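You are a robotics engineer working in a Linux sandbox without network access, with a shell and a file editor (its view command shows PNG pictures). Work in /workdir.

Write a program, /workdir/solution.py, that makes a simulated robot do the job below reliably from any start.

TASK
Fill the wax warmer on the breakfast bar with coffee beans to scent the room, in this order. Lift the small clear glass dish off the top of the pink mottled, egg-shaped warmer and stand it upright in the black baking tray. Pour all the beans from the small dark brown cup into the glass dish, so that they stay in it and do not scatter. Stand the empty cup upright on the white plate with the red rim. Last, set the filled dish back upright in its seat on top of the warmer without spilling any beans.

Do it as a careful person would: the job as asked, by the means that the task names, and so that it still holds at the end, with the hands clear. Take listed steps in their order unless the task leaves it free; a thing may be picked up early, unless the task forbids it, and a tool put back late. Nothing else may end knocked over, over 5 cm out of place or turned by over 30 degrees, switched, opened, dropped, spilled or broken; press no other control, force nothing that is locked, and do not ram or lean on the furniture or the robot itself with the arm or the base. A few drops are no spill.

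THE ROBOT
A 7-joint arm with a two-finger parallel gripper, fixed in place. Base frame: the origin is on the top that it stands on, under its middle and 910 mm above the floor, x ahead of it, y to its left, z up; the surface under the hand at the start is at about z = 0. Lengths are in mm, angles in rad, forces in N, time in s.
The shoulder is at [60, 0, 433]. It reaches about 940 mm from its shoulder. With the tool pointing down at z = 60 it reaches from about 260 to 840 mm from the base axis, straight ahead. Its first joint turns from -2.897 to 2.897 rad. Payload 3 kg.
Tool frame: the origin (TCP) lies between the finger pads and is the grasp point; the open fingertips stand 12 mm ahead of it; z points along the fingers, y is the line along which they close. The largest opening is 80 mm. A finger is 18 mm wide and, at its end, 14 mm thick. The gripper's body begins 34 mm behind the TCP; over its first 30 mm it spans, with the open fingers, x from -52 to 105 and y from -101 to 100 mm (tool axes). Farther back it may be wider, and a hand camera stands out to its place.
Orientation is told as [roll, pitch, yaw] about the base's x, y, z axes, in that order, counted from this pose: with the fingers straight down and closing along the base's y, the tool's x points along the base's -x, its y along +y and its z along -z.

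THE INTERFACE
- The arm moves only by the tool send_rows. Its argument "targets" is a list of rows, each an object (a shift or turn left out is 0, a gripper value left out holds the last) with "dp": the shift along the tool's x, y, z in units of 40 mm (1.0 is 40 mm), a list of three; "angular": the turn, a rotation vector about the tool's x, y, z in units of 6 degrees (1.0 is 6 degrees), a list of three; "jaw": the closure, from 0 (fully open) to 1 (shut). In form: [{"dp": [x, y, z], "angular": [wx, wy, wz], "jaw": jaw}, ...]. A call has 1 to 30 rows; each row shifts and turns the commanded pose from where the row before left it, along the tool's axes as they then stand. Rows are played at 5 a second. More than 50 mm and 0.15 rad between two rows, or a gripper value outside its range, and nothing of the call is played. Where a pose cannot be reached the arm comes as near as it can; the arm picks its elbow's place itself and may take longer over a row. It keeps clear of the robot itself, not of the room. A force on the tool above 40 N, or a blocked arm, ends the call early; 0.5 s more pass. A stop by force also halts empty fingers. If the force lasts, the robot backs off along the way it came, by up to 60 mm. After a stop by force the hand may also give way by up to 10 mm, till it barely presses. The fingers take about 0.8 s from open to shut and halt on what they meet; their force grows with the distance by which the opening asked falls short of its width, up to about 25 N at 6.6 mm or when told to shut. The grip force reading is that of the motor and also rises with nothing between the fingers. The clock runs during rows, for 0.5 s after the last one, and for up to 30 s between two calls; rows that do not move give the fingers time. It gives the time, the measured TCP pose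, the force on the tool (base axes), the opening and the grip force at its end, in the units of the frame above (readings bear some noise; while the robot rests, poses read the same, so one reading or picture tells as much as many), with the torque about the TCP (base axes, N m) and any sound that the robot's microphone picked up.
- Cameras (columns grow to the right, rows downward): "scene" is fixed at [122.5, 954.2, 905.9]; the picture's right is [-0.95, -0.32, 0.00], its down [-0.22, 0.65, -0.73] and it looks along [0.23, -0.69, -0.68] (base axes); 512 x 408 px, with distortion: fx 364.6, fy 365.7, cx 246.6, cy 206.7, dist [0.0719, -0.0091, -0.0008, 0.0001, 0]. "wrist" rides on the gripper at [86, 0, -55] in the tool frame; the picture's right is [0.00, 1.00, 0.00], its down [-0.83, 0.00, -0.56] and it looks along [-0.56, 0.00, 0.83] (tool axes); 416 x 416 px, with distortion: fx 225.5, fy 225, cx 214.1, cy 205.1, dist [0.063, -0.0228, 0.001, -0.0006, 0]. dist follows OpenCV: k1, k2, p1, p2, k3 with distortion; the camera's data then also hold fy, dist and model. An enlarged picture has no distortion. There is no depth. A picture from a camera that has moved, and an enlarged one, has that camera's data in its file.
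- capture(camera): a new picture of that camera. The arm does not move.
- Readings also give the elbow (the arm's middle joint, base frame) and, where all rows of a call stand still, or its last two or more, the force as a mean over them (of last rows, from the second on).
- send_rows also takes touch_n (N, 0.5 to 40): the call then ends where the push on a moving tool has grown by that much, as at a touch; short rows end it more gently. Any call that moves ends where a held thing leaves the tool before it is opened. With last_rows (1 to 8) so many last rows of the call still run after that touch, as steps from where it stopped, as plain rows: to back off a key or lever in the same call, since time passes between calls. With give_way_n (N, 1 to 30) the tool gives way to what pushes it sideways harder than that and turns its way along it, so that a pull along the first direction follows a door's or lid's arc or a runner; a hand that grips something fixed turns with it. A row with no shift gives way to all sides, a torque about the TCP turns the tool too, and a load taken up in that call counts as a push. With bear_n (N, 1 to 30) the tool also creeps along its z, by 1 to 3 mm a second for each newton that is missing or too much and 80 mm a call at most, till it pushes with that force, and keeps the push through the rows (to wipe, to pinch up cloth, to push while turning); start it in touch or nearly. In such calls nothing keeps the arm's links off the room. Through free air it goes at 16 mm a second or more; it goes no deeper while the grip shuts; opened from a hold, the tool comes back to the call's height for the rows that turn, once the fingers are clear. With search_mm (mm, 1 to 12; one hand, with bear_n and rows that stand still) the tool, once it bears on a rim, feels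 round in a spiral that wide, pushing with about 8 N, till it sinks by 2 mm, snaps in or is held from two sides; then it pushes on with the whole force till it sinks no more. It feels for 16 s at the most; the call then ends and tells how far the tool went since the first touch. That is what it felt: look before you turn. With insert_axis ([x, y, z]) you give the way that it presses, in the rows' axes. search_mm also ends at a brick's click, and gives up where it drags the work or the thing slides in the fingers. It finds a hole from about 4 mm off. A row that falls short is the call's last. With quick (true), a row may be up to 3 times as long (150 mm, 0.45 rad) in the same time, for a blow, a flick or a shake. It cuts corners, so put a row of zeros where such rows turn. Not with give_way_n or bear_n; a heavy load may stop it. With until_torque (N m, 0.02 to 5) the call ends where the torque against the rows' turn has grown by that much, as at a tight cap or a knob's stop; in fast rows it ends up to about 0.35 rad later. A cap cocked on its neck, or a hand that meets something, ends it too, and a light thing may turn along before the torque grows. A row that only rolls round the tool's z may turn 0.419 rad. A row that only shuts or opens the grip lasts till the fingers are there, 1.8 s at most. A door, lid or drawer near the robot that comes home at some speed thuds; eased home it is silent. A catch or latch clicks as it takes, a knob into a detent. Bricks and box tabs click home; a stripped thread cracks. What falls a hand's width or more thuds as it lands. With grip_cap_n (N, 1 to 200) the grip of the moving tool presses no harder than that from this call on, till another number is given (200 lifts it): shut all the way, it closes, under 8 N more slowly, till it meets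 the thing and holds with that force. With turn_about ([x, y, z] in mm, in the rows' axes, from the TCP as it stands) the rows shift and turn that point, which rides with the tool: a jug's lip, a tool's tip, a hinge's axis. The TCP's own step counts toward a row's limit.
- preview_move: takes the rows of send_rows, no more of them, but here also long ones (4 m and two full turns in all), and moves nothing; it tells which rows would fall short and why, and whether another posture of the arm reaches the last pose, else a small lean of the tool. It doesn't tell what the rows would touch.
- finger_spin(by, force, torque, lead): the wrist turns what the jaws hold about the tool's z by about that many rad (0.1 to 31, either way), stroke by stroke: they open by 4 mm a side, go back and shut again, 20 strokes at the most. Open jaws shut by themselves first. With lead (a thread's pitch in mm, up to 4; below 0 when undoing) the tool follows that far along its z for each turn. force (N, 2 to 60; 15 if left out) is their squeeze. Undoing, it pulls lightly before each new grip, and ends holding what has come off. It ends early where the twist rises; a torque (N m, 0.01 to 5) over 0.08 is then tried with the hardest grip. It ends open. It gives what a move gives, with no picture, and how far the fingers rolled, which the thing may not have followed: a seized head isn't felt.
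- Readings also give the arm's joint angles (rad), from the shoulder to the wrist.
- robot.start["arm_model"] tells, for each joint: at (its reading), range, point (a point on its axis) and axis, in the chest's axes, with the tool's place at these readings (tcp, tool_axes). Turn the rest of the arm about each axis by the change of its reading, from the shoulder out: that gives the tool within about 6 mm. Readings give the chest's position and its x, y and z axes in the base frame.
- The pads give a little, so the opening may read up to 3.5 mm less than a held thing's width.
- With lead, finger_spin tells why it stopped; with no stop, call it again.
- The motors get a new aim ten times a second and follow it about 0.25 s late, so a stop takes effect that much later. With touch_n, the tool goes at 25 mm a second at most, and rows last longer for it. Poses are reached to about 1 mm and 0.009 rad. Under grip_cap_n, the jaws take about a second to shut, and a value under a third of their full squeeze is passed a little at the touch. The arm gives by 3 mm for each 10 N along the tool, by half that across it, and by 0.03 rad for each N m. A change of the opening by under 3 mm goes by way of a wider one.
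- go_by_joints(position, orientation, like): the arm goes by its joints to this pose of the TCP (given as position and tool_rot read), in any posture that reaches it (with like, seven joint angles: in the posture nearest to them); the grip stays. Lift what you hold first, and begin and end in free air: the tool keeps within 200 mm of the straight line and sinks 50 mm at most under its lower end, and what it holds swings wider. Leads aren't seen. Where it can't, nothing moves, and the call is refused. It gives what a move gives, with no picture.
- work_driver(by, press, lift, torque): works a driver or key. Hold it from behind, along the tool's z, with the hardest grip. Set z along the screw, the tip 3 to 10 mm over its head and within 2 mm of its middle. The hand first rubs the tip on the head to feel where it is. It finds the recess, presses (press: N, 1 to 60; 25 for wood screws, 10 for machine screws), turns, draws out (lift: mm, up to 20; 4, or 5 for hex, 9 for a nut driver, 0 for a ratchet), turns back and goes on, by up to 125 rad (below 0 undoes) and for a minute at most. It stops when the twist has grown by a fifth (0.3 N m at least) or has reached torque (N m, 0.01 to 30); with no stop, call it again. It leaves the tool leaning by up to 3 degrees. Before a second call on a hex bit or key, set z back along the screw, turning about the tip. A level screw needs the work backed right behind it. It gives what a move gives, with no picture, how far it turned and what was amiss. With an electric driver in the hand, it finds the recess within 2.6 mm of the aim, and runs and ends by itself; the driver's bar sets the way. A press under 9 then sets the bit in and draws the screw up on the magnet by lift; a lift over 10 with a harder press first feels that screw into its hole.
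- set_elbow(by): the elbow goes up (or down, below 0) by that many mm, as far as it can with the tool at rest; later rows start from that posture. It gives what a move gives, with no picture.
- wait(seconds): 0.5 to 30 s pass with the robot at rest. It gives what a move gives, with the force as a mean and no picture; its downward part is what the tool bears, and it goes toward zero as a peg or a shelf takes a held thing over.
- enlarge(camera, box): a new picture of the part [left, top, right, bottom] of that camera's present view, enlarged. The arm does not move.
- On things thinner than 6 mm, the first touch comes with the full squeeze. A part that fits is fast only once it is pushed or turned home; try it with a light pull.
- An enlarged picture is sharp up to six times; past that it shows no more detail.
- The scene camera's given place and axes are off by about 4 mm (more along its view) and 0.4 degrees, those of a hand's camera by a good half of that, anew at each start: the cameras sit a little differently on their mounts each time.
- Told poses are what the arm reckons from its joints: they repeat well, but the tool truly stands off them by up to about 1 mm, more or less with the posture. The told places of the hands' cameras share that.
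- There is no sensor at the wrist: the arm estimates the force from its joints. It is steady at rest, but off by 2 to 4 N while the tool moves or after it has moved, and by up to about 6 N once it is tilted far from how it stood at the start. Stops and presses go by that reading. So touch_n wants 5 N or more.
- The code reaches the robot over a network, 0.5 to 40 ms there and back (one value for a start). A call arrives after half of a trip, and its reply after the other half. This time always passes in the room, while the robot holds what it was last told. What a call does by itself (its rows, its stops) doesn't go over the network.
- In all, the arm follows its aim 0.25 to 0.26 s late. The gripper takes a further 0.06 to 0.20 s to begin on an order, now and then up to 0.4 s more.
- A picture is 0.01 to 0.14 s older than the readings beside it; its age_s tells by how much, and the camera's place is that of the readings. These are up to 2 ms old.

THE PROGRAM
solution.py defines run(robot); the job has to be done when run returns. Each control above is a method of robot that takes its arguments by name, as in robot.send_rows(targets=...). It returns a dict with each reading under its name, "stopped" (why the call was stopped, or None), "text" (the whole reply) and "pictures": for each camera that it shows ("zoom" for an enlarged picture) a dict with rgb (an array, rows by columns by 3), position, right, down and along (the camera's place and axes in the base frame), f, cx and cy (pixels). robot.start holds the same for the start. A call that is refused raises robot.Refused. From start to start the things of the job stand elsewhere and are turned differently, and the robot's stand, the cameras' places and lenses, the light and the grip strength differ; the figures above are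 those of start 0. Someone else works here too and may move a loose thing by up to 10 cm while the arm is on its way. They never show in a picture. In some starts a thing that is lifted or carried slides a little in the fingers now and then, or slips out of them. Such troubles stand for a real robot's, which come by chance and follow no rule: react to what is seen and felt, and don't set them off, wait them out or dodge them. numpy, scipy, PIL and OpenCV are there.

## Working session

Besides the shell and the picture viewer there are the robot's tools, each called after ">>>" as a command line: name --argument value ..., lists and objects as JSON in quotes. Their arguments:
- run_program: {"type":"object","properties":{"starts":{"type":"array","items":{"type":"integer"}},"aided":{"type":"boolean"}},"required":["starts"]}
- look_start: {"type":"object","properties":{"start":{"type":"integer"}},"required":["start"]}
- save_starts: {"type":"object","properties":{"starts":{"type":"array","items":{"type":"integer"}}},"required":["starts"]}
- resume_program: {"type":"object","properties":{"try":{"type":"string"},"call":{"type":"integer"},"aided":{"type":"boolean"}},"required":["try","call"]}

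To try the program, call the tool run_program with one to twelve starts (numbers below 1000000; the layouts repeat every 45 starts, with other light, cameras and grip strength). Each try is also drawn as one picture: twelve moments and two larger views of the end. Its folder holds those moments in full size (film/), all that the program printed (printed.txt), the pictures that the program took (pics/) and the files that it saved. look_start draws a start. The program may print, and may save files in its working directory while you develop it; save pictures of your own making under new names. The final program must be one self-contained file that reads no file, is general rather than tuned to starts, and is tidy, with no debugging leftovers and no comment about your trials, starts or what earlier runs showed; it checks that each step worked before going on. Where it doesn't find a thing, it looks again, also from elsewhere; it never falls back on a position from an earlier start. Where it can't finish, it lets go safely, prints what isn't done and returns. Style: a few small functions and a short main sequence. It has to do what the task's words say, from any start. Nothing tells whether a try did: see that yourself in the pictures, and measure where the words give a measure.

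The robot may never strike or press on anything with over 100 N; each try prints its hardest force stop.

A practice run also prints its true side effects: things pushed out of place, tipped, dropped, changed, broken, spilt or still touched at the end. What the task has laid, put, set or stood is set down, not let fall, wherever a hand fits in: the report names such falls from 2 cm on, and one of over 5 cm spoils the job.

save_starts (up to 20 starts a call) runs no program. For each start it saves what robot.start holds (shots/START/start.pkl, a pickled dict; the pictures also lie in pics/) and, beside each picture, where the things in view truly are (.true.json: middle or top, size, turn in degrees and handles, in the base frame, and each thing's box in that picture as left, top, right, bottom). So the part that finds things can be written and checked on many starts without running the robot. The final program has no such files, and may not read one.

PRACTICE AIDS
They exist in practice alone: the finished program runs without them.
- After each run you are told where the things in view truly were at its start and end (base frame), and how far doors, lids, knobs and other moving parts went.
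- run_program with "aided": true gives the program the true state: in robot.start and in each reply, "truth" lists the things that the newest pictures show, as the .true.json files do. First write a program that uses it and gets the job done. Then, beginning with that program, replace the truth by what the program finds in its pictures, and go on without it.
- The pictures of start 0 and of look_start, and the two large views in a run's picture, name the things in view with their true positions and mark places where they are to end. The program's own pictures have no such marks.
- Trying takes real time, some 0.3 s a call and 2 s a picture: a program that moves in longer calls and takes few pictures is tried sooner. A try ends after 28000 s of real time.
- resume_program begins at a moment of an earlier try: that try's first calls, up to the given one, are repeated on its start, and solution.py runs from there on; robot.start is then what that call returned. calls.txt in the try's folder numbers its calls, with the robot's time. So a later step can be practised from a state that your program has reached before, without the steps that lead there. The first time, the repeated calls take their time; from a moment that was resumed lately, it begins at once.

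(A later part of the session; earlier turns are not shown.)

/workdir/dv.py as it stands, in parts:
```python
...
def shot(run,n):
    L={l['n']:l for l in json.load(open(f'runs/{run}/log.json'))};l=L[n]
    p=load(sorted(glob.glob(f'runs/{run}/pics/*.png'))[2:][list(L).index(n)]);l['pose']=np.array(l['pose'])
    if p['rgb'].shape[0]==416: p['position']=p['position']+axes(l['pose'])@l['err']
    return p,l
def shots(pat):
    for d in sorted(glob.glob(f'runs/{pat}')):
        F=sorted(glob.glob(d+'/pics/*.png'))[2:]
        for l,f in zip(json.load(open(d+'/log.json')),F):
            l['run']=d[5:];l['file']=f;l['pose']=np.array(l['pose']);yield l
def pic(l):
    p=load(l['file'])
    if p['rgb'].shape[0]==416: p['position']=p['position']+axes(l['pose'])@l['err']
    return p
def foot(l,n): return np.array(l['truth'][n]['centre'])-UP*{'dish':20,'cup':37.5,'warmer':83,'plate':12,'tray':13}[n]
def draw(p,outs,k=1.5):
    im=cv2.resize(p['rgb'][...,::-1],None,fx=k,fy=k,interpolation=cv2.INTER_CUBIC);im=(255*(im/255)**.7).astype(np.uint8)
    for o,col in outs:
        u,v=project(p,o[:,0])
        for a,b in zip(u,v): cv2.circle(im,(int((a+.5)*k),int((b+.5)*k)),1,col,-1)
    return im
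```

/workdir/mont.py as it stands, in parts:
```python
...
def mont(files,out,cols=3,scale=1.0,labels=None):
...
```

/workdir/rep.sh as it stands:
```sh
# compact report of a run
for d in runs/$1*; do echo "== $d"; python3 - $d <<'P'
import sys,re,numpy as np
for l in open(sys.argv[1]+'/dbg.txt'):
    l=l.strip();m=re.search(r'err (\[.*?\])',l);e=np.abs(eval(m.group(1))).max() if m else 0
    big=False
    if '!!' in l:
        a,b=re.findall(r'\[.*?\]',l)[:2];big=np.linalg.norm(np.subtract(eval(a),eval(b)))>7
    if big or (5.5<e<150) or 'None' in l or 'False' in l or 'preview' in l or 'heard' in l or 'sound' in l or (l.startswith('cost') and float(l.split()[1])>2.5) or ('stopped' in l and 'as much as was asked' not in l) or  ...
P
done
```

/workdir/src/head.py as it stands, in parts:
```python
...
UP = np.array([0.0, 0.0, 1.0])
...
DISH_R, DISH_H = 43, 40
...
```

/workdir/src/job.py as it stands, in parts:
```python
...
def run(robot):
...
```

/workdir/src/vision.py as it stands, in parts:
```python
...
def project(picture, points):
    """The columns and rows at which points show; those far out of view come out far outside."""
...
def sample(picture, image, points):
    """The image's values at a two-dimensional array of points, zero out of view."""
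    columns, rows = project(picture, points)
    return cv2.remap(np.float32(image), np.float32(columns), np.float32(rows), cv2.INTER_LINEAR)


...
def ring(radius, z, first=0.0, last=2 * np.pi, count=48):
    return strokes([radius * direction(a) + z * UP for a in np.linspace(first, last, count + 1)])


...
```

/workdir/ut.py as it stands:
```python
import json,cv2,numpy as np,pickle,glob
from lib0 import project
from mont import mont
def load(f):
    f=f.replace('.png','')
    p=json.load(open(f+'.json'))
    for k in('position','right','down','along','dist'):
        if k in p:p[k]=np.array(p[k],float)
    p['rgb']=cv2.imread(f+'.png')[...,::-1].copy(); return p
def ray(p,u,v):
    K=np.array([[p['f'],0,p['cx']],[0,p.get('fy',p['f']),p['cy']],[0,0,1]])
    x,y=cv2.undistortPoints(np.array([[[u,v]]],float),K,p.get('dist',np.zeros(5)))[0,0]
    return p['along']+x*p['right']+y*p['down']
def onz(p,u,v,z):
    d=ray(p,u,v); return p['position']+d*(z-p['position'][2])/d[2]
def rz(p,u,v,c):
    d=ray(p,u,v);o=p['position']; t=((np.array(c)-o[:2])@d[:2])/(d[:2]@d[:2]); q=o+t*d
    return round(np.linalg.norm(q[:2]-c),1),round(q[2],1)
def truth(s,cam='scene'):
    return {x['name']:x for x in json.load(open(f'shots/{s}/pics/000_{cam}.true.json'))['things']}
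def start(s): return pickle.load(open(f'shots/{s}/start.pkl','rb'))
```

>>> run_program --starts '[136,97,105,106,108,109,110,114,115,117,121,122]' --aided true

```text
start 136: the program ran to its end; ended at 232 s after 132 calls; force stops 0; side effects: none; picture: runs/015_start136/film.png
truly, at the start (base frame, mm): wax dish middle [764.0, -396.0, 185.0], turned -135.0 degrees; baking tray middle [589.0, -111.0, 13.0], turned -119.0 degrees; coffee bean cup middle [486.0, -391.0, 38.0], turned -16.0 degrees; side plate middle [187.0, 190.0, 12.0], turned 112.0 degrees
truly, at the end (base frame, mm): wax dish middle [764.0, -395.0, 185.0], turned 150.0 degrees; baking tray middle [589.0, -111.0, 13.0], turned -119.0 degrees; coffee bean cup middle [209.0, 184.0, 47.0], turned 147.0 degrees; side plate middle [187.0, 190.0, 12.0], turned 112.0 degrees
truly, parts that move: odds and ends drawer slides from 0 (shut) to 220 (open) mm: 0 at the start, 0 to 0 on the way, 0 at the end; wax warmer button slides from 0 (shut) to 3 (open) mm: -0 at the start, -0 to -0 on the way, -0 at the end
Done: the filled dish sits on the warmer and the empty cup stands on the plate.

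start 97: the program ran to its end; ended at 271 s after 148 calls; force stops 0; side effects: none; picture: runs/015_start97/film.png
truly, at the start (base frame, mm): wax dish middle [190.0, 770.0, 185.0], turned 0.0 degrees; baking tray middle [25.0, 313.0, 13.0], turned -85.0 degrees; coffee bean cup middle [434.0, 463.0, 38.0], turned -168.0 degrees; side plate middle [286.0, 41.0, 12.0], turned -67.0 degrees
truly, at the end (base frame, mm): wax dish middle [187.0, 769.0, 185.0], turned -47.0 degrees; baking tray middle [25.0, 313.0, 13.0], turned -85.0 degrees; coffee bean cup middle [286.0, 41.0, 47.0], turned -149.0 degrees; side plate middle [286.0, 41.0, 12.0], turned -67.0 degrees
truly, parts that move: wax warmer button slides from 0 (shut) to 3 (open) mm: -0 at the start, -0 to -0 on the way, -0 at the end; odds and ends drawer slides from 0 (shut) to 220 (open) mm: 0 at the start, 0 to 0 on the way, 0 at the end
Done: the filled dish sits on the warmer and the empty cup stands on the plate.

start 105: the program ran to its end; ended at 254 s after 146 calls; force stops 0; side effects: none; picture: runs/015_start105/film.png
truly, at the start (base frame, mm): wax dish middle [749.0, 552.0, 185.0], turned -45.0 degrees; baking tray middle [493.0, 345.0, 13.0], turned 54.0 degrees; coffee bean cup middle [897.0, 210.0, 38.0], turned -172.0 degrees; side plate middle [257.0, 139.0, 12.0], turned 103.0 degrees
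truly, at the end (base frame, mm): wax dish middle [750.0, 553.0, 185.0], turned -80.0 degrees; baking tray middle [493.0, 345.0, 13.0], turned 54.0 degrees; coffee bean cup middle [259.0, 138.0, 47.0], turned -2.0 degrees; side plate middle [257.0, 139.0, 12.0], turned 103.0 degrees
truly, parts that move: wax warmer button slides from 0 (shut) to 3 (open) mm: -0 at the start, -0 to -0 on the way, -0 at the end; odds and ends drawer slides from 0 (shut) to 220 (open) mm: 0 at the start, 0 to 0 on the way, 0 at the end
Done: the filled dish sits on the warmer and the empty cup stands on the plate.

start 106: the program ran to its end; ended at 275 s after 161 calls; force stops 0; side effects: none; picture: runs/015_start106/film.png
truly, at the start (base frame, mm): wax dish middle [679.0, 410.0, 185.0], turned -45.0 degrees; baking tray middle [418.0, 331.0, 13.0], turned 46.0 degrees; coffee bean cup middle [650.0, 144.0, 38.0], turned 111.0 degrees; side plate middle [320.0, -85.0, 12.0], turned 69.0 degrees
truly, at the end (base frame, mm): wax dish middle [679.0, 410.0, 185.0], turned -143.0 degrees; baking tray middle [418.0, 331.0, 13.0], turned 46.0 degrees; coffee bean cup middle [323.0, -87.0, 47.0], turned -121.0 degrees; side plate middle [320.0, -85.0, 12.0], turned 69.0 degrees
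truly, parts that move: wax warmer button slides from 0 (shut) to 3 (open) mm: -0 at the start, -0 to -0 on the way, -0 at the end; odds and ends drawer slides from 0 (shut) to 220 (open) mm: 0 at the start, 0 to 0 on the way, 0 at the end
Trouble: the dish slid to the fingertips.
Done: the filled dish sits on the warmer and the empty cup stands on the plate.

start 108: the program ran to its end; ended at 222 s after 131 calls; force stops 0; side effects: none; picture: runs/015_start108/film.png
truly, at the start (base frame, mm): wax dish middle [643.0, 445.0, 185.0], turned -45.0 degrees; baking tray middle [354.0, 261.0, 13.0], turned 120.0 degrees; coffee bean cup middle [562.0, -39.0, 38.0], turned 150.0 degrees; side plate middle [231.0, -243.0, 12.0], turned -6.0 degrees
truly, at the end (base frame, mm): wax dish middle [643.0, 447.0, 185.0], turned -120.0 degrees; baking tray middle [354.0, 261.0, 13.0], turned 120.0 degrees; coffee bean cup middle [231.0, -246.0, 47.0], turned 82.0 degrees; side plate middle [231.0, -243.0, 12.0], turned -6.0 degrees
truly, parts that move: wax warmer button slides from 0 (shut) to 3 (open) mm: -0 at the start, -0 to -0 on the way, -0 at the end; odds and ends drawer slides from 0 (shut) to 220 (open) mm: 0 at the start, 0 to 0 on the way, 0 at the end
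Done: the filled dish sits on the warmer and the empty cup stands on the plate.

start 109: the program ran to its end; ended at 262 s after 146 calls; force stops 0; side effects: none; picture: runs/015_start109/film.png
truly, at the start (base frame, mm): wax dish middle [210.0, -870.0, 185.0], turned 180.0 degrees; baking tray middle [115.0, -491.0, 13.0], turned -179.0 degrees; coffee bean cup middle [14.0, -748.0, 38.0], turned 46.0 degrees; side plate middle [265.0, -127.0, 12.0], turned -16.0 degrees
truly, at the end (base frame, mm): wax dish middle [212.0, -869.0, 185.0], turned -109.0 degrees; baking tray middle [115.0, -491.0, 13.0], turned -179.0 degrees; coffee bean cup middle [264.0, -127.0, 47.0], turned -124.0 degrees; side plate middle [265.0, -127.0, 12.0], turned -16.0 degrees
truly, parts that move: odds and ends drawer slides from 0 (shut) to 220 (open) mm: 0 at the start, 0 to 0 on the way, 0 at the end; wax warmer button slides from 0 (shut) to 3 (open) mm: -0 at the start, -0 to -0 on the way, -0 at the end
Done: the filled dish sits on the warmer and the empty cup stands on the plate.

start 110: the program ran to its end; ended at 220 s after 132 calls; force stops 0; side effects: none; picture: runs/015_start110/film.png
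truly, at the start (base frame, mm): wax dish middle [770.0, -190.0, 185.0], turned -90.0 degrees; baking tray middle [501.0, -217.0, 13.0], turned -30.0 degrees; coffee bean cup middle [540.0, -559.0, 38.0], turned 89.0 degrees; side plate middle [120.0, -291.0, 12.0], turned 12.0 degrees
truly, at the end (base frame, mm): wax dish middle [768.0, -191.0, 185.0], turned -53.0 degrees; baking tray middle [501.0, -217.0, 13.0], turned -30.0 degrees; coffee bean cup middle [117.0, -289.0, 47.0], turned 82.0 degrees; side plate middle [120.0, -291.0, 12.0], turned 12.0 degrees
truly, parts that move: odds and ends drawer slides from 0 (shut) to 220 (open) mm: 0 at the start, 0 to 0 on the way, 0 at the end; wax warmer button slides from 0 (shut) to 3 (open) mm: -0 at the start, -0 to -0 on the way, -0 at the end; glazed cupboard door turns from 0 (shut) to 100 (open) degrees: 0 at the start, 0 to 0 on the way, 0 at the end
Done: the filled dish sits on the warmer and the empty cup stands on the plate.

start 114: the program ran to its end; ended at 295 s after 170 calls; force stops 0; side effects: none; picture: runs/015_start114/film.png
truly, at the start (base frame, mm): wax dish middle [749.0, 481.0, 185.0], turned -45.0 degrees; baking tray middle [486.0, 306.0, 13.0], turned 3.0 degrees; coffee bean cup middle [607.0, 43.0, 38.0], turned -55.0 degrees; side plate middle [279.0, -143.0, 12.0], turned 112.0 degrees
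truly, at the end (base frame, mm): wax dish middle [749.0, 481.0, 185.0], turned -3.0 degrees; baking tray middle [486.0, 306.0, 13.0], turned 3.0 degrees; coffee bean cup middle [281.0, -146.0, 47.0], turned -115.0 degrees; side plate middle [279.0, -143.0, 12.0], turned 112.0 degrees
truly, parts that move: wax warmer button slides from 0 (shut) to 3 (open) mm: -0 at the start, -0 to -0 on the way, -0 at the end; odds and ends drawer slides from 0 (shut) to 220 (open) mm: 0 at the start, 0 to 0 on the way, 0 at the end
Trouble: the dish does not stand in the middle of the tray.
Done: the filled dish sits on the warmer and the empty cup stands on the plate.

start 115: the program ran to its end; ended at 224 s after 130 calls; force stops 0; side effects: none; picture: runs/015_start115/film.png
truly, at the start (base frame, mm): wax dish middle [679.0, 410.0, 185.0], turned -45.0 degrees; baking tray middle [470.0, 216.0, 13.0], turned -10.0 degrees; coffee bean cup middle [648.0, 11.0, 38.0], turned 97.0 degrees; side plate middle [223.0, -210.0, 12.0], turned 110.0 degrees
truly, at the end (base frame, mm): wax dish middle [678.0, 409.0, 185.0], turned -4.0 degrees; baking tray middle [470.0, 216.0, 13.0], turned -10.0 degrees; coffee bean cup middle [222.0, -209.0, 47.0], turned 98.0 degrees; side plate middle [223.0, -210.0, 12.0], turned 110.0 degrees
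truly, parts that move: wax warmer button slides from 0 (shut) to 3 (open) mm: -0 at the start, -0 to -0 on the way, -0 at the end; odds and ends drawer slides from 0 (shut) to 220 (open) mm: 0 at the start, 0 to 0 on the way, 0 at the end; glazed cupboard door turns from 0 (shut) to 100 (open) degrees: 0 at the start, 0 to 0 on the way, 0 at the end
Done: the filled dish sits on the warmer and the empty cup stands on the plate.

start 117: the program ran to its end; ended at 230 s after 136 calls; force stops 0; side effects: none; picture: runs/015_start117/film.png
truly, at the start (base frame, mm): wax dish middle [537.0, 693.0, 185.0], turned -45.0 degrees; baking tray middle [293.0, 532.0, 13.0], turned 68.0 degrees; coffee bean cup middle [638.0, 399.0, 38.0], turned 129.0 degrees; side plate middle [42.0, 308.0, 12.0], turned 128.0 degrees
truly, at the end (base frame, mm): wax dish middle [538.0, 692.0, 185.0], turned -98.0 degrees; baking tray middle [293.0, 532.0, 13.0], turned 68.0 degrees; coffee bean cup middle [41.0, 308.0, 47.0], turned -114.0 degrees; side plate middle [42.0, 308.0, 12.0], turned 128.0 degrees
truly, parts that move: wax warmer button slides from 0 (shut) to 3 (open) mm: -0 at the start, -0 to -0 on the way, -0 at the end; odds and ends drawer slides from 0 (shut) to 220 (open) mm: 0 at the start, 0 to 0 on the way, 0 at the end
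Done: the filled dish sits on the warmer and the empty cup stands on the plate.

start 121: the program ran to its end; ended at 228 s after 133 calls; force stops 0; side effects: none; picture: runs/015_start121/film.png
truly, at the start (base frame, mm): wax dish middle [643.0, 375.0, 185.0], turned -45.0 degrees; baking tray middle [451.0, 92.0, 13.0], turned -131.0 degrees; coffee bean cup middle [686.0, 7.0, 38.0], turned 71.0 degrees; side plate middle [164.0, -228.0, 12.0], turned 101.0 degrees
truly, at the end (base frame, mm): wax dish middle [642.0, 375.0, 185.0], turned -26.0 degrees; baking tray middle [451.0, 92.0, 13.0], turned -131.0 degrees; coffee bean cup middle [165.0, -225.0, 47.0], turned 99.0 degrees; side plate middle [164.0, -228.0, 12.0], turned 101.0 degrees
truly, parts that move: wax warmer button slides from 0 (shut) to 3 (open) mm: -0 at the start, -0 to -0 on the way, -0 at the end; odds and ends drawer slides from 0 (shut) to 220 (open) mm: 0 at the start, 0 to 0 on the way, 0 at the end; glazed cupboard door turns from 0 (shut) to 100 (open) degrees: 0 at the start, 0 to 0 on the way, 0 at the end
Done: the filled dish sits on the warmer and the empty cup stands on the plate.

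start 122: the program ran to its end; ended at 300 s after 180 calls; force stops 0; side effects: none; picture: runs/015_start122/film.png
truly, at the start (base frame, mm): wax dish middle [643.0, 375.0, 185.0], turned -45.0 degrees; baking tray middle [222.0, 218.0, 13.0], turned -64.0 degrees; coffee bean cup middle [551.0, 49.0, 38.0], turned -130.0 degrees; side plate middle [135.0, -240.0, 12.0], turned -127.0 degrees
truly, at the end (base frame, mm): wax dish middle [645.0, 375.0, 185.0], turned -7.0 degrees; baking tray middle [222.0, 218.0, 13.0], turned -64.0 degrees; coffee bean cup middle [140.0, -238.0, 47.0], turned -177.0 degrees; side plate middle [135.0, -240.0, 12.0], turned -127.0 degrees
truly, parts that move: wax warmer button slides from 0 (shut) to 3 (open) mm: -0 at the start, -0 to -0 on the way, -0 at the end; odds and ends drawer slides from 0 (shut) to 220 (open) mm: 0 at the start, 0 to 0 on the way, 0 at the end
Trouble: the dish does not stand in the middle of the tray.
Done: the filled dish sits on the warmer and the empty cup stands on the plate.
```

>>> run_program --starts '[124,126,127,128,129,132,133,134,145,99,111,123]' --aided true

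```text
start 124: the program ran to its end; ended at 273 s after 166 calls; force stops 0; side effects: none; picture: runs/016_start124/film.png
truly, at the start (base frame, mm): wax dish middle [693.0, -396.0, 185.0], turned -135.0 degrees; baking tray middle [602.0, 22.0, 13.0], turned 56.0 degrees; coffee bean cup middle [332.0, -422.0, 38.0], turned 7.0 degrees; side plate middle [329.0, 156.0, 12.0], turned -179.0 degrees
truly, at the end (base frame, mm): wax dish middle [693.0, -398.0, 185.0], turned -90.0 degrees; baking tray middle [602.0, 22.0, 13.0], turned 56.0 degrees; coffee bean cup middle [333.0, 157.0, 47.0], turned 140.0 degrees; side plate middle [329.0, 156.0, 12.0], turned -179.0 degrees
truly, parts that move: odds and ends drawer slides from 0 (shut) to 220 (open) mm: 0 at the start, 0 to 0 on the way, 0 at the end; lunch box cupboard door turns from 0 (shut) to 88 (open) degrees: 0 at the start, 0 to 0 on the way, 0 at the end; wax warmer button slides from 0 (shut) to 3 (open) mm: -0 at the start, -0 to -0 on the way, -0 at the end
Trouble: the dish does not stand in the middle of the tray.
Done: the filled dish sits on the warmer and the empty cup stands on the plate.

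start 126: the program ran to its end; ended at 228 s after 137 calls; force stops 0; side effects: none; picture: runs/016_start126/film.png
truly, at the start (base frame, mm): wax dish middle [679.0, 552.0, 185.0], turned -45.0 degrees; baking tray middle [454.0, 405.0, 13.0], turned -22.0 degrees; coffee bean cup middle [585.0, 119.0, 38.0], turned 121.0 degrees; side plate middle [242.0, 122.0, 12.0], turned -179.0 degrees
truly, at the end (base frame, mm): wax dish middle [679.0, 553.0, 185.0], turned -32.0 degrees; baking tray middle [454.0, 405.0, 13.0], turned -22.0 degrees; coffee bean cup middle [240.0, 123.0, 47.0], turned -163.0 degrees; side plate middle [242.0, 122.0, 12.0], turned -179.0 degrees
truly, parts that move: wax warmer button slides from 0 (shut) to 3 (open) mm: -0 at the start, -0 to -0 on the way, -0 at the end; odds and ends drawer slides from 0 (shut) to 220 (open) mm: 0 at the start, 0 to 0 on the way, 0 at the end
Done: the filled dish sits on the warmer and the empty cup stands on the plate.

start 127: the program ran to its end; ended at 233 s after 135 calls; force stops 0; side effects: none; picture: runs/016_start127/film.png
truly, at the start (base frame, mm): wax dish middle [679.0, 410.0, 185.0], turned -45.0 degrees; baking tray middle [322.0, 322.0, 13.0], turned 121.0 degrees; coffee bean cup middle [462.0, 130.0, 38.0], turned -169.0 degrees; side plate middle [234.0, -241.0, 12.0], turned -164.0 degrees
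truly, at the end (base frame, mm): wax dish middle [678.0, 407.0, 185.0], turned -148.0 degrees; baking tray middle [322.0, 322.0, 13.0], turned 121.0 degrees; coffee bean cup middle [239.0, -243.0, 47.0], turned 176.0 degrees; side plate middle [234.0, -241.0, 12.0], turned -164.0 degrees
truly, parts that move: wax warmer button slides from 0 (shut) to 3 (open) mm: -0 at the start, -0 to -0 on the way, -0 at the end; odds and ends drawer slides from 0 (shut) to 220 (open) mm: 0 at the start, 0 to 0 on the way, 0 at the end
Done: the filled dish sits on the warmer and the empty cup stands on the plate.

start 128: the program ran to its end; ended at 223 s after 132 calls; force stops 0; side effects: none; picture: runs/016_start128/film.png
truly, at the start (base frame, mm): wax dish middle [870.0, 210.0, 185.0], turned -90.0 degrees; baking tray middle [494.0, 318.0, 13.0], turned -121.0 degrees; coffee bean cup middle [650.0, 33.0, 38.0], turned 122.0 degrees; side plate middle [156.0, 331.0, 12.0], turned 45.0 degrees
truly, at the end (base frame, mm): wax dish middle [870.0, 210.0, 185.0], turned 175.0 degrees; baking tray middle [494.0, 318.0, 13.0], turned -121.0 degrees; coffee bean cup middle [159.0, 332.0, 47.0], turned -129.0 degrees; side plate middle [156.0, 331.0, 12.0], turned 45.0 degrees
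truly, parts that move: odds and ends drawer slides from 0 (shut) to 220 (open) mm: 0 at the start, 0 to 0 on the way, 0 at the end; wax warmer button slides from 0 (shut) to 3 (open) mm: -0 at the start, -0 to -0 on the way, -0 at the end; glazed cupboard door turns from 0 (shut) to 100 (open) degrees: 0 at the start, 0 to 0 on the way, 0 at the end
Done: the filled dish sits on the warmer and the empty cup stands on the plate.

start 129: the program ran to its end; ended at 295 s after 171 calls; force stops 0; side effects: none; picture: runs/016_start129/film.png
truly, at the start (base frame, mm): wax dish middle [820.0, 260.0, 185.0], turned -90.0 degrees; baking tray middle [507.0, 500.0, 13.0], turned 89.0 degrees; coffee bean cup middle [472.0, -44.0, 38.0], turned -175.0 degrees; side plate middle [54.0, 394.0, 12.0], turned -64.0 degrees
truly, at the end (base frame, mm): wax dish middle [821.0, 260.0, 185.0], turned -22.0 degrees; baking tray middle [507.0, 500.0, 13.0], turned 89.0 degrees; coffee bean cup middle [55.0, 394.0, 47.0], turned -64.0 degrees; side plate middle [54.0, 394.0, 12.0], turned -64.0 degrees
truly, parts that move: wax warmer button slides from 0 (shut) to 3 (open) mm: -0 at the start, -0 to -0 on the way, -0 at the end; odds and ends drawer slides from 0 (shut) to 220 (open) mm: 0 at the start, 0 to 0 on the way, 0 at the end
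Trouble: the cup slipped out of the fingers.
Trouble: the cup slid to the fingertips.
Done: the filled dish sits on the warmer and the empty cup stands on the plate.

start 132: the program ran to its end; ended at 226 s after 131 calls; force stops 0; side effects: none; picture: runs/016_start132/film.png
truly, at the start (base frame, mm): wax dish middle [820.0, 260.0, 185.0], turned -90.0 degrees; baking tray middle [500.0, 399.0, 13.0], turned 54.0 degrees; coffee bean cup middle [406.0, 44.0, 38.0], turned 101.0 degrees; side plate middle [101.0, 324.0, 12.0], turned -66.0 degrees
truly, at the end (base frame, mm): wax dish middle [819.0, 262.0, 185.0], turned -28.0 degrees; baking tray middle [500.0, 399.0, 13.0], turned 54.0 degrees; coffee bean cup middle [104.0, 328.0, 47.0], turned 147.0 degrees; side plate middle [101.0, 324.0, 12.0], turned -66.0 degrees
truly, parts that move: wax warmer button slides from 0 (shut) to 3 (open) mm: -0 at the start, -0 to -0 on the way, -0 at the end; odds and ends drawer slides from 0 (shut) to 220 (open) mm: 0 at the start, 0 to 0 on the way, 0 at the end
Done: the filled dish sits on the warmer and the empty cup stands on the plate.

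start 133: the program ran to its end; ended at 225 s after 135 calls; force stops 0; side effects: none; picture: runs/016_start133/film.png
truly, at the start (base frame, mm): wax dish middle [749.0, 481.0, 185.0], turned -45.0 degrees; baking tray middle [380.0, 423.0, 13.0], turned -52.0 degrees; coffee bean cup middle [711.0, 53.0, 38.0], turned 140.0 degrees; side plate middle [260.0, 163.0, 12.0], turned -158.0 degrees
truly, at the end (base frame, mm): wax dish middle [748.0, 484.0, 185.0], turned -128.0 degrees; baking tray middle [380.0, 423.0, 13.0], turned -52.0 degrees; coffee bean cup middle [263.0, 163.0, 47.0], turned -97.0 degrees; side plate middle [260.0, 163.0, 12.0], turned -158.0 degrees
truly, parts that move: wax warmer button slides from 0 (shut) to 3 (open) mm: -0 at the start, -0 to -0 on the way, -0 at the end; odds and ends drawer slides from 0 (shut) to 220 (open) mm: 0 at the start, 0 to 0 on the way, 0 at the end
Done: the filled dish sits on the warmer and the empty cup stands on the plate.

start 134: the program ran to its end; ended at 222 s after 133 calls; force stops 0; side effects: none; picture: runs/016_start134/film.png
truly, at the start (base frame, mm): wax dish middle [764.0, -467.0, 185.0], turned -135.0 degrees; baking tray middle [597.0, -229.0, 13.0], turned 102.0 degrees; coffee bean cup middle [385.0, -534.0, 38.0], turned -104.0 degrees; side plate middle [335.0, 92.0, 12.0], turned -131.0 degrees
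truly, at the end (base frame, mm): wax dish middle [765.0, -466.0, 185.0], turned 177.0 degrees; baking tray middle [597.0, -229.0, 13.0], turned 102.0 degrees; coffee bean cup middle [340.0, 91.0, 47.0], turned 26.0 degrees; side plate middle [335.0, 92.0, 12.0], turned -131.0 degrees
truly, parts that move: wax warmer button slides from 0 (shut) to 3 (open) mm: -0 at the start, -0 to -0 on the way, -0 at the end; odds and ends drawer slides from 0 (shut) to 220 (open) mm: 0 at the start, 0 to 0 on the way, 0 at the end
Done: the filled dish sits on the warmer and the empty cup stands on the plate.

start 145: the program ran to its end; ended at 278 s after 166 calls; force stops 0; side effects: none; picture: runs/016_start145/film.png
truly, at the start (base frame, mm): wax dish middle [764.0, -396.0, 185.0], turned -135.0 degrees; baking tray middle [634.0, -97.0, 13.0], turned 106.0 degrees; coffee bean cup middle [310.0, -408.0, 38.0], turned -114.0 degrees; side plate middle [194.0, 185.0, 12.0], turned 28.0 degrees
truly, at the end (base frame, mm): wax dish middle [766.0, -394.0, 185.0], turned -82.0 degrees; baking tray middle [634.0, -97.0, 13.0], turned 106.0 degrees; coffee bean cup middle [217.0, 184.0, 47.0], turned 72.0 degrees; side plate middle [194.0, 185.0, 12.0], turned 28.0 degrees
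truly, parts that move: odds and ends drawer slides from 0 (shut) to 220 (open) mm: 0 at the start, 0 to 0 on the way, 0 at the end; wax warmer button slides from 0 (shut) to 3 (open) mm: -0 at the start, -0 to -0 on the way, -0 at the end
Trouble: the dish does not stand in the middle of the tray.
Done: the filled dish sits on the warmer and the empty cup stands on the plate.

start 99: the program ran to its end; ended at 238 s after 132 calls; force stops 0; side effects: none; picture: runs/016_start99/film.png
truly, at the start (base frame, mm): wax dish middle [260.0, -820.0, 185.0], turned 180.0 degrees; baking tray middle [352.0, -406.0, 13.0], turned 140.0 degrees; coffee bean cup middle [-4.0, -510.0, 38.0], turned 172.0 degrees; side plate middle [273.0, -2.0, 12.0], turned 113.0 degrees
truly, at the end (base frame, mm): wax dish middle [263.0, -818.0, 185.0], turned -175.0 degrees; baking tray middle [352.0, -406.0, 13.0], turned 140.0 degrees; coffee bean cup middle [273.0, -4.0, 47.0], turned 4.0 degrees; side plate middle [273.0, -2.0, 12.0], turned 113.0 degrees
truly, parts that move: odds and ends drawer slides from 0 (shut) to 220 (open) mm: 0 at the start, 0 to 0 on the way, 0 at the end; wax warmer button slides from 0 (shut) to 3 (open) mm: -0 at the start, -0 to -0 on the way, -0 at the end
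Done: the filled dish sits on the warmer and the empty cup stands on the plate.

start 111: the program ran to its end; ended at 250 s after 142 calls; force stops 0; side effects: none; picture: runs/016_start111/film.png
truly, at the start (base frame, mm): wax dish middle [834.0, -467.0, 185.0], turned -135.0 degrees; baking tray middle [648.0, -237.0, 13.0], turned -13.0 degrees; coffee bean cup middle [388.0, -471.0, 38.0], turned -179.0 degrees; side plate middle [302.0, 67.0, 12.0], turned 97.0 degrees
truly, at the end (base frame, mm): wax dish middle [835.0, -465.0, 185.0], turned -173.0 degrees; baking tray middle [648.0, -237.0, 13.0], turned -13.0 degrees; coffee bean cup middle [301.0, 69.0, 47.0], turned -4.0 degrees; side plate middle [302.0, 67.0, 12.0], turned 97.0 degrees; spotted mug middle [221.0, -274.0, 46.0], turned -135.0 degrees
truly, parts that move: wax warmer button slides from 0 (shut) to 3 (open) mm: -0 at the start, -0 to -0 on the way, -0 at the end; odds and ends drawer slides from 0 (shut) to 220 (open) mm: 0 at the start, 0 to 0 on the way, 0 at the end; glazed cupboard door turns from 0 (shut) to 100 (open) degrees: 0 at the start, 0 to 0 on the way, 0 at the end
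Done: the filled dish sits on the warmer and the empty cup stands on the plate.

start 123: the program ran to its end; ended at 266 s after 148 calls; force stops 0; side effects: none; picture: runs/016_start123/film.png
truly, at the start (base frame, mm): wax dish middle [679.0, 410.0, 185.0], turned -45.0 degrees; baking tray middle [240.0, 252.0, 13.0], turned -162.0 degrees; coffee bean cup middle [571.0, 4.0, 38.0], turned 30.0 degrees; side plate middle [222.0, -192.0, 12.0], turned 117.0 degrees
truly, at the end (base frame, mm): wax dish middle [677.0, 410.0, 185.0], turned 135.0 degrees; baking tray middle [240.0, 252.0, 13.0], turned -162.0 degrees; coffee bean cup middle [221.0, -191.0, 47.0], turned -18.0 degrees; side plate middle [222.0, -192.0, 12.0], turned 117.0 degrees
truly, parts that move: wax warmer button slides from 0 (shut) to 3 (open) mm: -0 at the start, -0 to -0 on the way, -0 at the end; odds and ends drawer slides from 0 (shut) to 220 (open) mm: 0 at the start, 0 to 0 on the way, 0 at the end
Done: the filled dish sits on the warmer and the empty cup stands on the plate.
```

```bash
cd /workdir; sh rep.sh 015 | grep -v cpu; sh rep.sh 016 | grep -v cpu; echo; sed -n '/@ahead cup/,/@update plate/p' runs/016_start129/dbg.txt | cut -c1-190 | head -60
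```

```text
== runs/015_start105
   cost 3.57 n 4
== runs/015_start106
== runs/015_start108
== runs/015_start109
== runs/015_start110
== runs/015_start114
   !! MOVED dish [484.0, 306.0, 24.0] [548.0, 278.0, 24.0] tilt 0 call 49 hand was [439, 345, 272] now [450.4, 355.2, 80.3]
== runs/015_start115
== runs/015_start117
== runs/015_start121
   @grip dish pic 33 [0.24, 0.24] [-0.6, -39.1, 30.1] 0.0 err [-0.8, 7.0, -0.6] lean -0.2 0
== runs/015_start122
   !! MOVED dish [257.0, 219.0, 24.0] [260.0, 164.0, 24.0] tilt 0 call 54 hand was [338, 304, 300] now [298.3, 260.8, 81.2]
== runs/015_start136
   @update plate pic 80 moved 0.0 scores [0.63, 0.63] err [-1.0, -7.0]
== runs/015_start97
== runs/016_start111
== runs/016_start123
== runs/016_start124
   !! MOVED dish [605.0, 23.0, 24.0] [650.0, 48.0, 24.0] tilt 0 call 48 hand was [586, 80, 272] now [600.5, 82.9, 80.7]
== runs/016_start126
== runs/016_start127
== runs/016_start128
   cost 3.29 n 22
== runs/016_start129
   65 109.0 [472, -47, 102] [84, 45, 0] F [2, 0, 1] w 0.0 q [0.2, 0.6, -0.5, 2.4, 1.4, 1.1, -2.9] inhand [47, 6, 44] tilt 0  stopped in row 6: the held thing left the tool; the commanded pose is now the measured one
== runs/016_start132
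== runs/016_start133
== runs/016_start134
== runs/016_start145
   !! MOVED dish [635.0, -96.0, 24.0] [654.0, -44.0, 24.0] tilt 0 call 48 hand was [590, -59, 273] now [599.9, -46.9, 80.7]
   !! MOVED dish [636.0, -97.0, 24.0] [629.0, -98.0, 24.0] tilt 0 call 151 hand was [613, -63, 33] now [612.9, -62.8, 31.7]
== runs/016_start99

   @ahead cup pic 62 True 0.54 [-2.6, -0.1] err [-0.2, -0.8]
63 104.6 [472, -47, 64] [84, 45, 0] F [2, -2, 2] w 79.9 q [0.2, 0.7, -0.5, 2.3, 1.4, 1.1, -3.0]    
64 106.3 [472, -47, 65] [84, 45, 0] F [1, -1, 6] w 69.3 q [0.2, 0.7, -0.5, 2.3, 1.4, 1.1, -3.0]    
65 109.0 [472, -47, 102] [84, 45, 0] F [2, 0, 1] w 0.0 q [0.2, 0.6, -0.5, 2.4, 1.4, 1.1, -2.9] inhand [47, 6, 44] tilt 0  stopped in row 6: the held thing left the tool; the commanded pose i
66 110.4 [472, -47, 102] [84, 45, 0] F [2, 1, 1] w 79.7 q [0.2, 0.6, -0.5, 2.4, 1.4, 1.1, -2.9]    
67 112.7 [467, -102, 158] [84, 45, 0] F [3, 1, 3] w 79.7 q [0.2, 0.5, -0.6, 2.4, 1.2, 1.2, -2.9]    
68 114.0 [466, -102, 187] [84, 45, 0] F [2, 0, 4] w 79.7 q [0.2, 0.4, -0.7, 2.4, 1.1, 1.2, -2.8]    
69 115.1 [466, -102, 187] [84, 45, 0] F [1, 0, 0] w 79.7 q [0.0, 0.4, -0.5, 2.4, 1.0, 1.1, -2.8]  ELBOW  
   cost 0.02 n 388
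71 121.4 [518, -7, 162] [39, -22, 0] F [2, 0, -1] w 79.7 q [1.0, 0.6, -0.9, 2.3, 0.4, 0.8, -0.9]    
   @update cup pic 72 moved 6.3 scores [0.7, 0.7] err [0.9, 1.0]
73 122.4 [518, -7, 162] [39, -22, 0] F [1, 0, -2] w 79.7 q [1.0, 0.6, -0.9, 2.3, 0.4, 0.8, -0.9]    
74 124.1 [519, -8, 162] [39, -22, 0] F [2, 1, -1] w 79.7 q [0.3, 0.4, -0.2, 2.3, -0.2, 0.8, -0.5]  ELBOW  
   cost 0.11 n 74
76 130.8 [488, -98, 118] [113, 45, 0] F [2, 1, 1] w 79.7 q [-1.0, 0.7, 0.6, 2.2, 0.1, 1.0, -2.5]    
77 131.6 [489, -100, 120] [113, 45, 0] F [2, 1, 0] w 79.7 q [-1.0, 0.7, 0.6, 2.2, 0.1, 1.0, -2.5]    
   @ahead cup pic 78 True 0.55 [-3.6, 1.2] err [1.0, -0.9]
79 136.0 [466, -51, 64] [113, 45, 0] F [2, 0, 1] w 79.7 q [-1.0, 0.8, 0.6, 2.2, 0.1, 0.8, -2.5]    
80 137.7 [466, -51, 64] [114, 45, 0] F [2, 0, 1] w 69.3 q [-1.0, 0.8, 0.6, 2.2, 0.1, 0.8, -2.5]    
81 140.1 [467, -51, 102] [113, 45, 0] F [2, 0, 0] w 67.3 q [-1.0, 0.7, 0.6, 2.3, 0.2, 0.9, -2.5] inhand [33, -1, 37] tilt 1   
   @grip cup pic 82 [0.29, 0.53] [-1.8, 0.0, 84.6] 43.5 err [-1.2, 0.2, 2.5] lean -1.4 1
83 141.7 [467, -50, 132] [113, 45, 0] F [1, -1, 0] w 67.5 q [-1.0, 0.6, 0.7, 2.3, 0.2, 0.9, -2.5] inhand [31, 0, 37] tilt 4   
84 142.9 [467, -50, 132] [113, 45, 0] F [3, 2, 0] w 67.5 q [-0.8, 0.6, 0.4, 2.3, 0.4, 0.9, -2.6] inhand [31, 0, 37] tilt 4 ELBOW  
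   cost 0.01 n 77
86 143.9 [467, -51, 130] [113, 43, 0] F [3, 2, 0] w 67.5 q [-0.8, 0.6, 0.4, 2.3, 0.4, 0.9, -2.6] inhand [30, 1, 37] tilt 2   
87 144.7 [467, -50, 119] [113, 43, 0] F [3, 0, 0] w 67.5 q [-0.8, 0.6, 0.4, 2.3, 0.4, 0.9, -2.6] inhand [30, 0, 37] tilt 2   
   @grip cup pic 88 [0.6, 0.6] [-1.9, 0.0, 83.7] 40.3 err [0.2, 1.0, 2.0] lean -3.2 2
89 146.0 [467, -50, 108] [113, 40, 0] F [3, 0, -1] w 67.5 q [-0.8, 0.6, 0.4, 2.3, 0.4, 0.8, -2.6] inhand [30, 0, 38] tilt 1   
90 149.2 [467, -51, 86] [113, 40, 0] F [3, 0, 2] w 67.5 q [-0.8, 0.7, 0.4, 2.3, 0.4, 0.8, -2.6] inhand [30, 0, 37] tilt 0  stopped in row 13: the force on the tool changed by as much as was 
91 150.1 [467, -51, 86] [113, 40, 0] F [3, 0, 1] w 79.9 q [-0.8, 0.7, 0.4, 2.3, 0.4, 0.8, -2.6]    
92 152.4 [488, -102, 141] [113, 40, 0] F [2, 0, 2] w 79.9 q [-0.8, 0.6, 0.4, 2.2, 0.3, 1.0, -2.6]    
   cost 0.02 n 392
94 159.8 [520, -28, 162] [25, -21, 0] F [2, 1, -2] w 79.9 q [0.3, 0.4, -0.3, 2.3, -0.0, 0.8, -0.4]    
95 160.9 [521, -25, 162] [23, -22, 0] F [1, -1, 0] w 79.9 q [0.3, 0.4, -0.3, 2.3, -0.0, 0.8, -0.4]    
   @update cup pic 96 moved 1.2 scores [0.71, 0.71] err [1.2, 0.7]
97 161.9 [521, -25, 162] [23, -22, 0] F [1, -1, 0] w 79.9 q [0.3, 0.4, -0.3, 2.3, -0.0, 0.8, -0.4]    
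   cost 0.12 n 73
99 168.7 [490, -100, 120] [110, 43, 0] F [2, 0, 2] w 79.9 q [-0.9, 0.7, 0.5, 2.2, 0.3, 0.9, -2.6]    
100 170.1 [490, -102, 119] [113, 45, 0] F [3, 0, 0] w 79.9 q [-0.9, 0.7, 0.5, 2.1, 0.2, 1.0, -2.6]    
   @ahead cup pic 101 True 0.57 [-2.6, 1.6] err [0.9, -0.9]
102 174.6 [467, -53, 64] [113, 45, 0] F [4, 0, 1] w 79.9 q [-0.9, 0.8, 0.5, 2.2, 0.2, 0.8, -2.6]    
103 176.2 [467, -53, 64] [113, 45, 0] F [4, 0, 2] w 67.7 q [-0.9, 0.8, 0.5, 2.2, 0.2, 0.8, -2.6]    
104 178.1 [468, -52, 102] [113, 45, 0] F [0, 2, 1] w 67.7 q [-0.9, 0.7, 0.5, 2.3, 0.3, 0.9, -2.6] inhand [16, 0, 22] tilt 0   
   @grip cup pic 105 [0.59, 0.59] [-3.9, 0.0, 62.0] 43.5 err [-0.0, 0.6, 2.0] lean -1.7 0
106 179.8 [468, -52, 102] [113, 45, 0] F [1, 2, 0] w 67.7 q [-0.4, 0.6, 0.1, 2.2, 0.6, 1.0, -2.8] inhand [16, 0, 22] tilt 0 ELBOW  
   cost 0.16 n 64
108 182.1 [467, -52, 270] [113, 45, 0] F [3, 0, 0] w 67.7 q [-0.4, 0.2, 0.1, 2.3, 0.5, 1.3, -2.7] inhand [16, 0, 22] tilt 0   
109 187.3 [480, 432, 269] [153, -21, 0] F [2, -2, 0] w 67.7 q [0.6, 0.4, 0.3, 2.0, -0.7, 0.8, -1.3] inhand [16, 0, 21] tilt 67   
110 189.0 [481, 432, 102] [153, -22, 0] F [3, -2, 0] w 67.7 q [0.7, 0.7, 0.1, 1.9, -1.0, 0.6, -1.0] inhand [16, 0, 21] tilt 67   
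   @grip cup pic 111 [0.58, 0.58] [-3.9, 0.0, 62.9] 44.1 err [-1.3, 0.3, -0.1] lean 65.9 67
   @update dish pic 112 moved 0.5 scores [0.4, 0.4] err [-0.9, -0.6]
113 191.5 [549, 478, 98] [153, -21, 0] F [1, 0, -3] w 67.7 q [0.7, 0.9, 0.2, 1.6, -0.8, 0.7, -1.2] inhand [16, 0, 21] tilt 66   
114 194.0 [534, 487, 94] [153, -48, 0] F [2, 0, 1] w 67.5 q [1.0, 1.0, -0.1, 1.6, -1.2, 0.9, -0.8] inhand [16, 0, 21] tilt 93   
   @grip cup pic 115 [0.6, 0.6] [-3.4, 0.0, 63.1] 43.3 err [-0.9, -0.0, -0.1] lean 91.1 93
116 200.8 [512, 498, 98] [153, -83, 0] F [3, 0, 0] w 67.5 q [1.3, 1.2, -0.2, 1.4, -1.3, 1.4, -0.6] inhand [16, 0, 21] tilt 128   
117 202.2 [513, 497, 98] [153, -83, 0] F [4, 0, 0] w 67.5 q [1.3, 1.2, -0.2, 1.4, -1.3, 1.4, -0.6] inhand [16, 0, 21] tilt 128   
118 205.9 [547, 479, 97] [153, -22, 0] F [1, 0, 1] w 67.5 q [0.7, 0.9, 0.2, 1.6, -0.9, 0.7, -1.2] inhand [16, 0, 22] tilt 66   
119 207.6 [482, 432, 103] [153, -22, 0] F [2, -1, -2] w 67.5 q [0.7, 0.7, 0.1, 1.9, -0.9, 0.6, -1.0] inhand [16, 0, 21] tilt 66   
   cost 0.09 n 69
122 214.5 [150, 471, 235] [-136, 43, 0] F [0, 1, -2] w 67.5 q [0.3, 0.8, 1.0, 1.9, -0.3, 1.4, -2.4] inhand [16, 0, 22] tilt 2   
```

```bash
cd /workdir && cat > c1.py <<'E'
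exec(open('dv.py').read())
import re
A=[];B=[];lab=[]
for d in sorted(glob.glob('runs/01[56]*')):
    t=open(d+'/dbg.txt').read();run=d[5:]
    cups=re.findall(r'@update cup pic (\d+)',t);n=int(cups[-1])
    m=min(int(x) for x in re.findall(r'@update dish pic (\d+)',t) if int(x)>n)
    p,l=shot(run,m);A.append(draw(p,[],0.6));lab.append(run[9:])
    p,l=shot(run,n);u,v=project(p,foot(l,'cup')+50*UP);u,v=int(u),int(v)
    B.append(cv2.resize((255*(p['rgb'][v-62:v+62,u-62:u+62,::-1]/255)**.45).astype(np.uint8),(125,125)))
mont(A,'v/a.png',6,1,lab);mont(B,'v/b.png',12,1,lab)
cv2.imwrite('v/g.png',np.vstack([cv2.imread('v/a.png'),cv2.imread('v/b.png')]))
E
python3 c1.py
```

```text
(no output)
```

View /workdir/v/g.png

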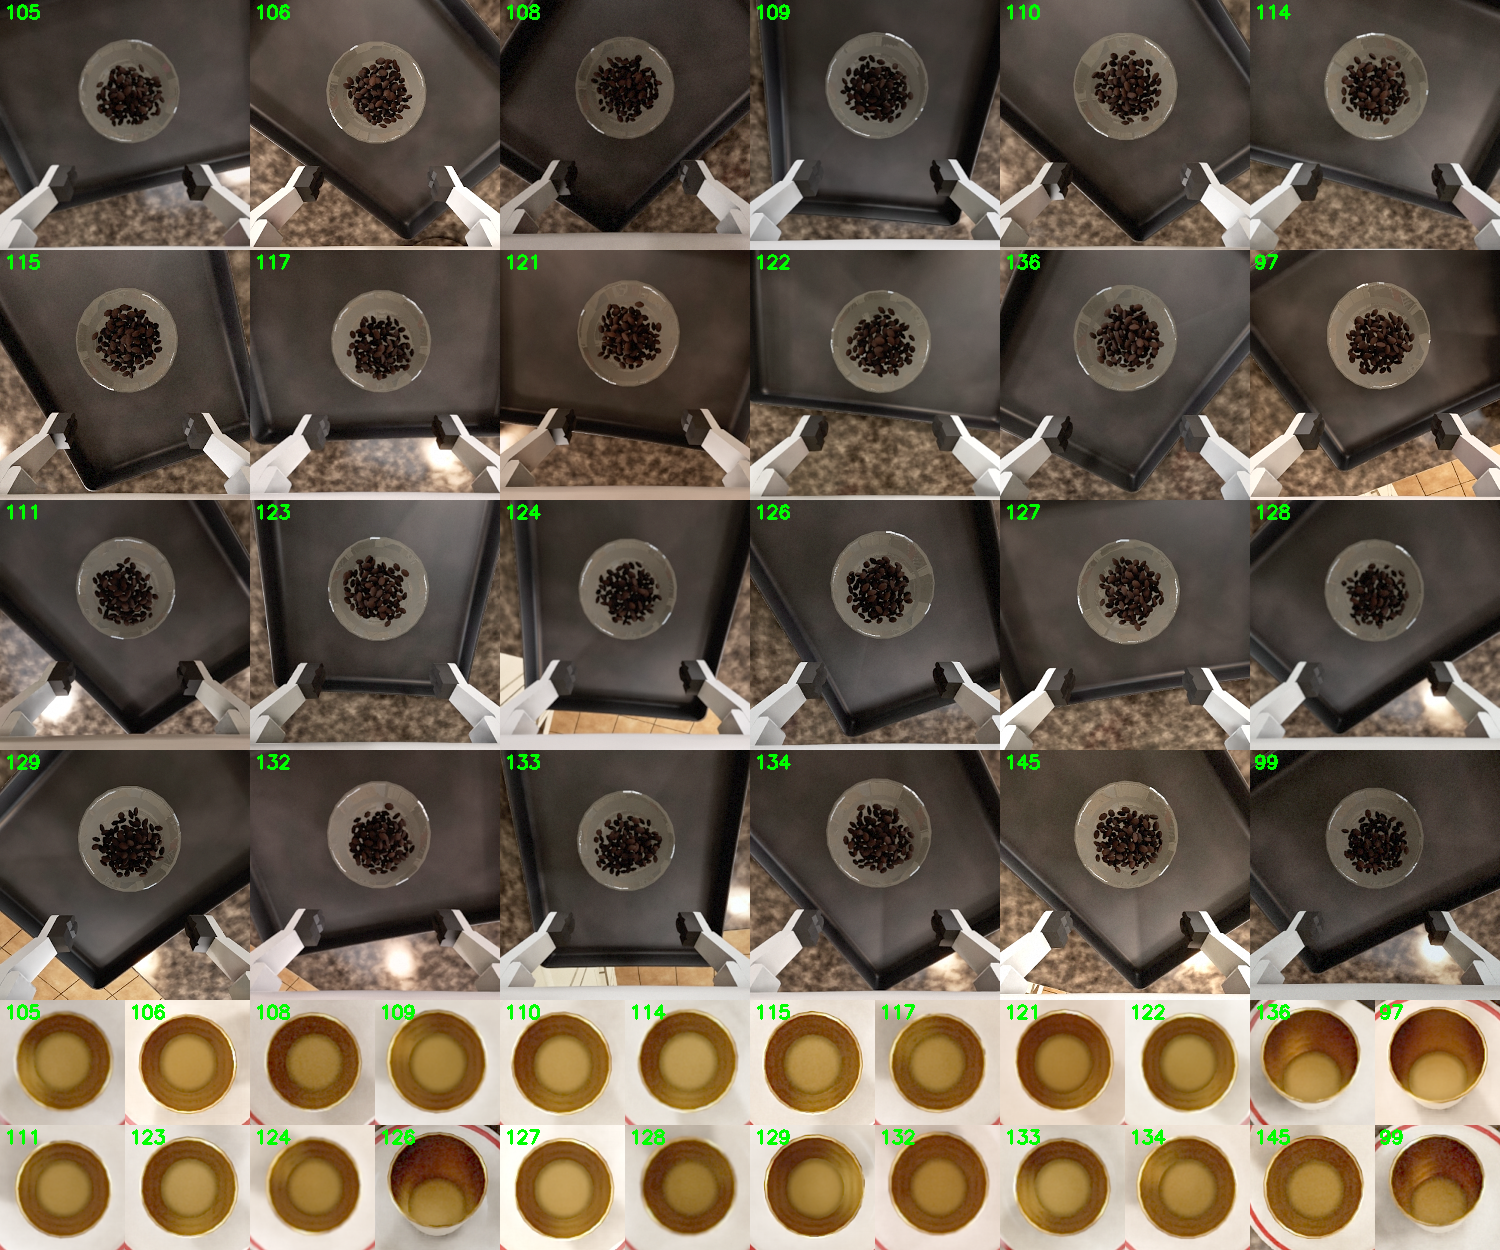

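```bash
cd /workdir && cat > c2.py <<'E'
exec(open('dv.py').read())
import re,collections
S=collections.defaultdict(list)
for d in sorted(glob.glob('runs/01[3-9]*')):
    t=open(d+'/dbg.txt').read()
    for n,k,a,b in re.findall(r'@update (\w+) pic (\d+) .*scores \[(.*?), (.*?)\]',t): S['u'+n].append((max(float(a),float(b)),d[5:],k))
    for n,k,a in re.findall(r'@ahead (\w+) pic (\d+) \w+ (\S+)',t): S['a'+n].append((float(a),d[5:],k))
    for l in t.split('\n'):
        if '@survey' in l:
            D=eval(l.split('@survey')[1])
            for n in D:
                if np.hypot(*D[n][:2])<150: S['s'+n].append((-round(float(np.hypot(*D[n][:2]))),d[5:]))
            if 'mug' not in D: S['nomug'].append(d[5:])
for k in S: print(k,len(S[k]),sorted(S[k])[:5])
pre=[];post=[];last=None
for l in shots('01[3-9]*'):
    if l['held']=='cup':
        lean=np.degrees(l['grip'][4]-l['pose'][4])
        if lean>80: last=l['run']
        elif lean>50:
            picture=pic(l);dish=foot(l,'dish')
            grey, floor = picture["rgb"].mean(2), np.stack(np.mgrid[-20:21, -20:21, 8:9], -1)[:, :, 0]
            wall = np.median(sample(picture, grey, dish + ring(DISH_R - 4, DISH_H - 6)))
            (post if last==l['run'] else pre).append(round(float((sample(picture, grey, dish + floor) < 0.6 * wall).mean()),2))
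print(sorted(pre)[::-1][:12],sorted(post)[:12])
E
python3 c2.py
```

```text
uwarmer 168 [(0.36, '013_start116', '136'), (0.41, '013_start113', '108'), (0.41, '013_start131', '155'), (0.41, '015_start114', '16'), (0.41, '016_start123', '18')]
utray 166 [(0.44, '014_start91', '36'), (0.44, '015_start136', '36'), (0.45, '013_start107', '43'), (0.46, '013_start131', '80'), (0.46, '015_start108', '35')]
udish 262 [(0.25, '014_start90', '26'), (0.26, '013_start120', '123'), (0.27, '013_start131', '179'), (0.27, '014_start90', '128'), (0.27, '016_start127', '25')]
ucup 105 [(0.6, '013_start96', '59'), (0.6, '013_start96', '76'), (0.61, '013_start113', '55'), (0.61, '016_start124', '89'), (0.61, '016_start128', '54')]
uplate 98 [(0.41, '013_start112', '88'), (0.43, '013_start131', '131'), (0.43, '015_start109', '90'), (0.44, '016_start132', '82'), (0.45, '015_start121', '81')]
adish 104 [(0.23, '015_start114', '29'), (0.24, '016_start123', '32'), (0.24, '016_start124', '28'), (0.25, '013_start107', '34'), (0.25, '013_start131', '35')]
acup 57 [(0.33, '013_start131', '100'), (0.33, '013_start131', '107'), (0.4, '013_start130', '80'), (0.43, '013_start130', '62'), (0.44, '013_start113', '60')]
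swarmer 48 [(-60, '014_start95'), (-49, '014_start90'), (-48, '014_start93'), (-40, '013_start130'), (-40, '013_start92')]
splate 48 [(-20, '013_start125'), (-19, '016_start128'), (-14, '014_start100'), (-14, '014_start94'), (-14, '015_start121')]
stray 48 [(-18, '013_start125'), (-18, '015_start97'), (-16, '014_start94'), (-16, '016_start128'), (-15, '013_start113')]
scup 48 [(-22, '014_start103'), (-18, '016_start111'), (-18, '016_start128'), (-16, '015_start121'), (-14, '013_start125')]
[0.33, 0.33, 0.3, 0.3, 0.28, 0.28, 0.27, 0.27, 0.27, 0.27, 0.25, 0.25] [0.72, 0.73, 0.74, 0.76, 0.77, 0.78, 0.8, 0.81, 0.82, 0.82, 0.82, 0.83]
```

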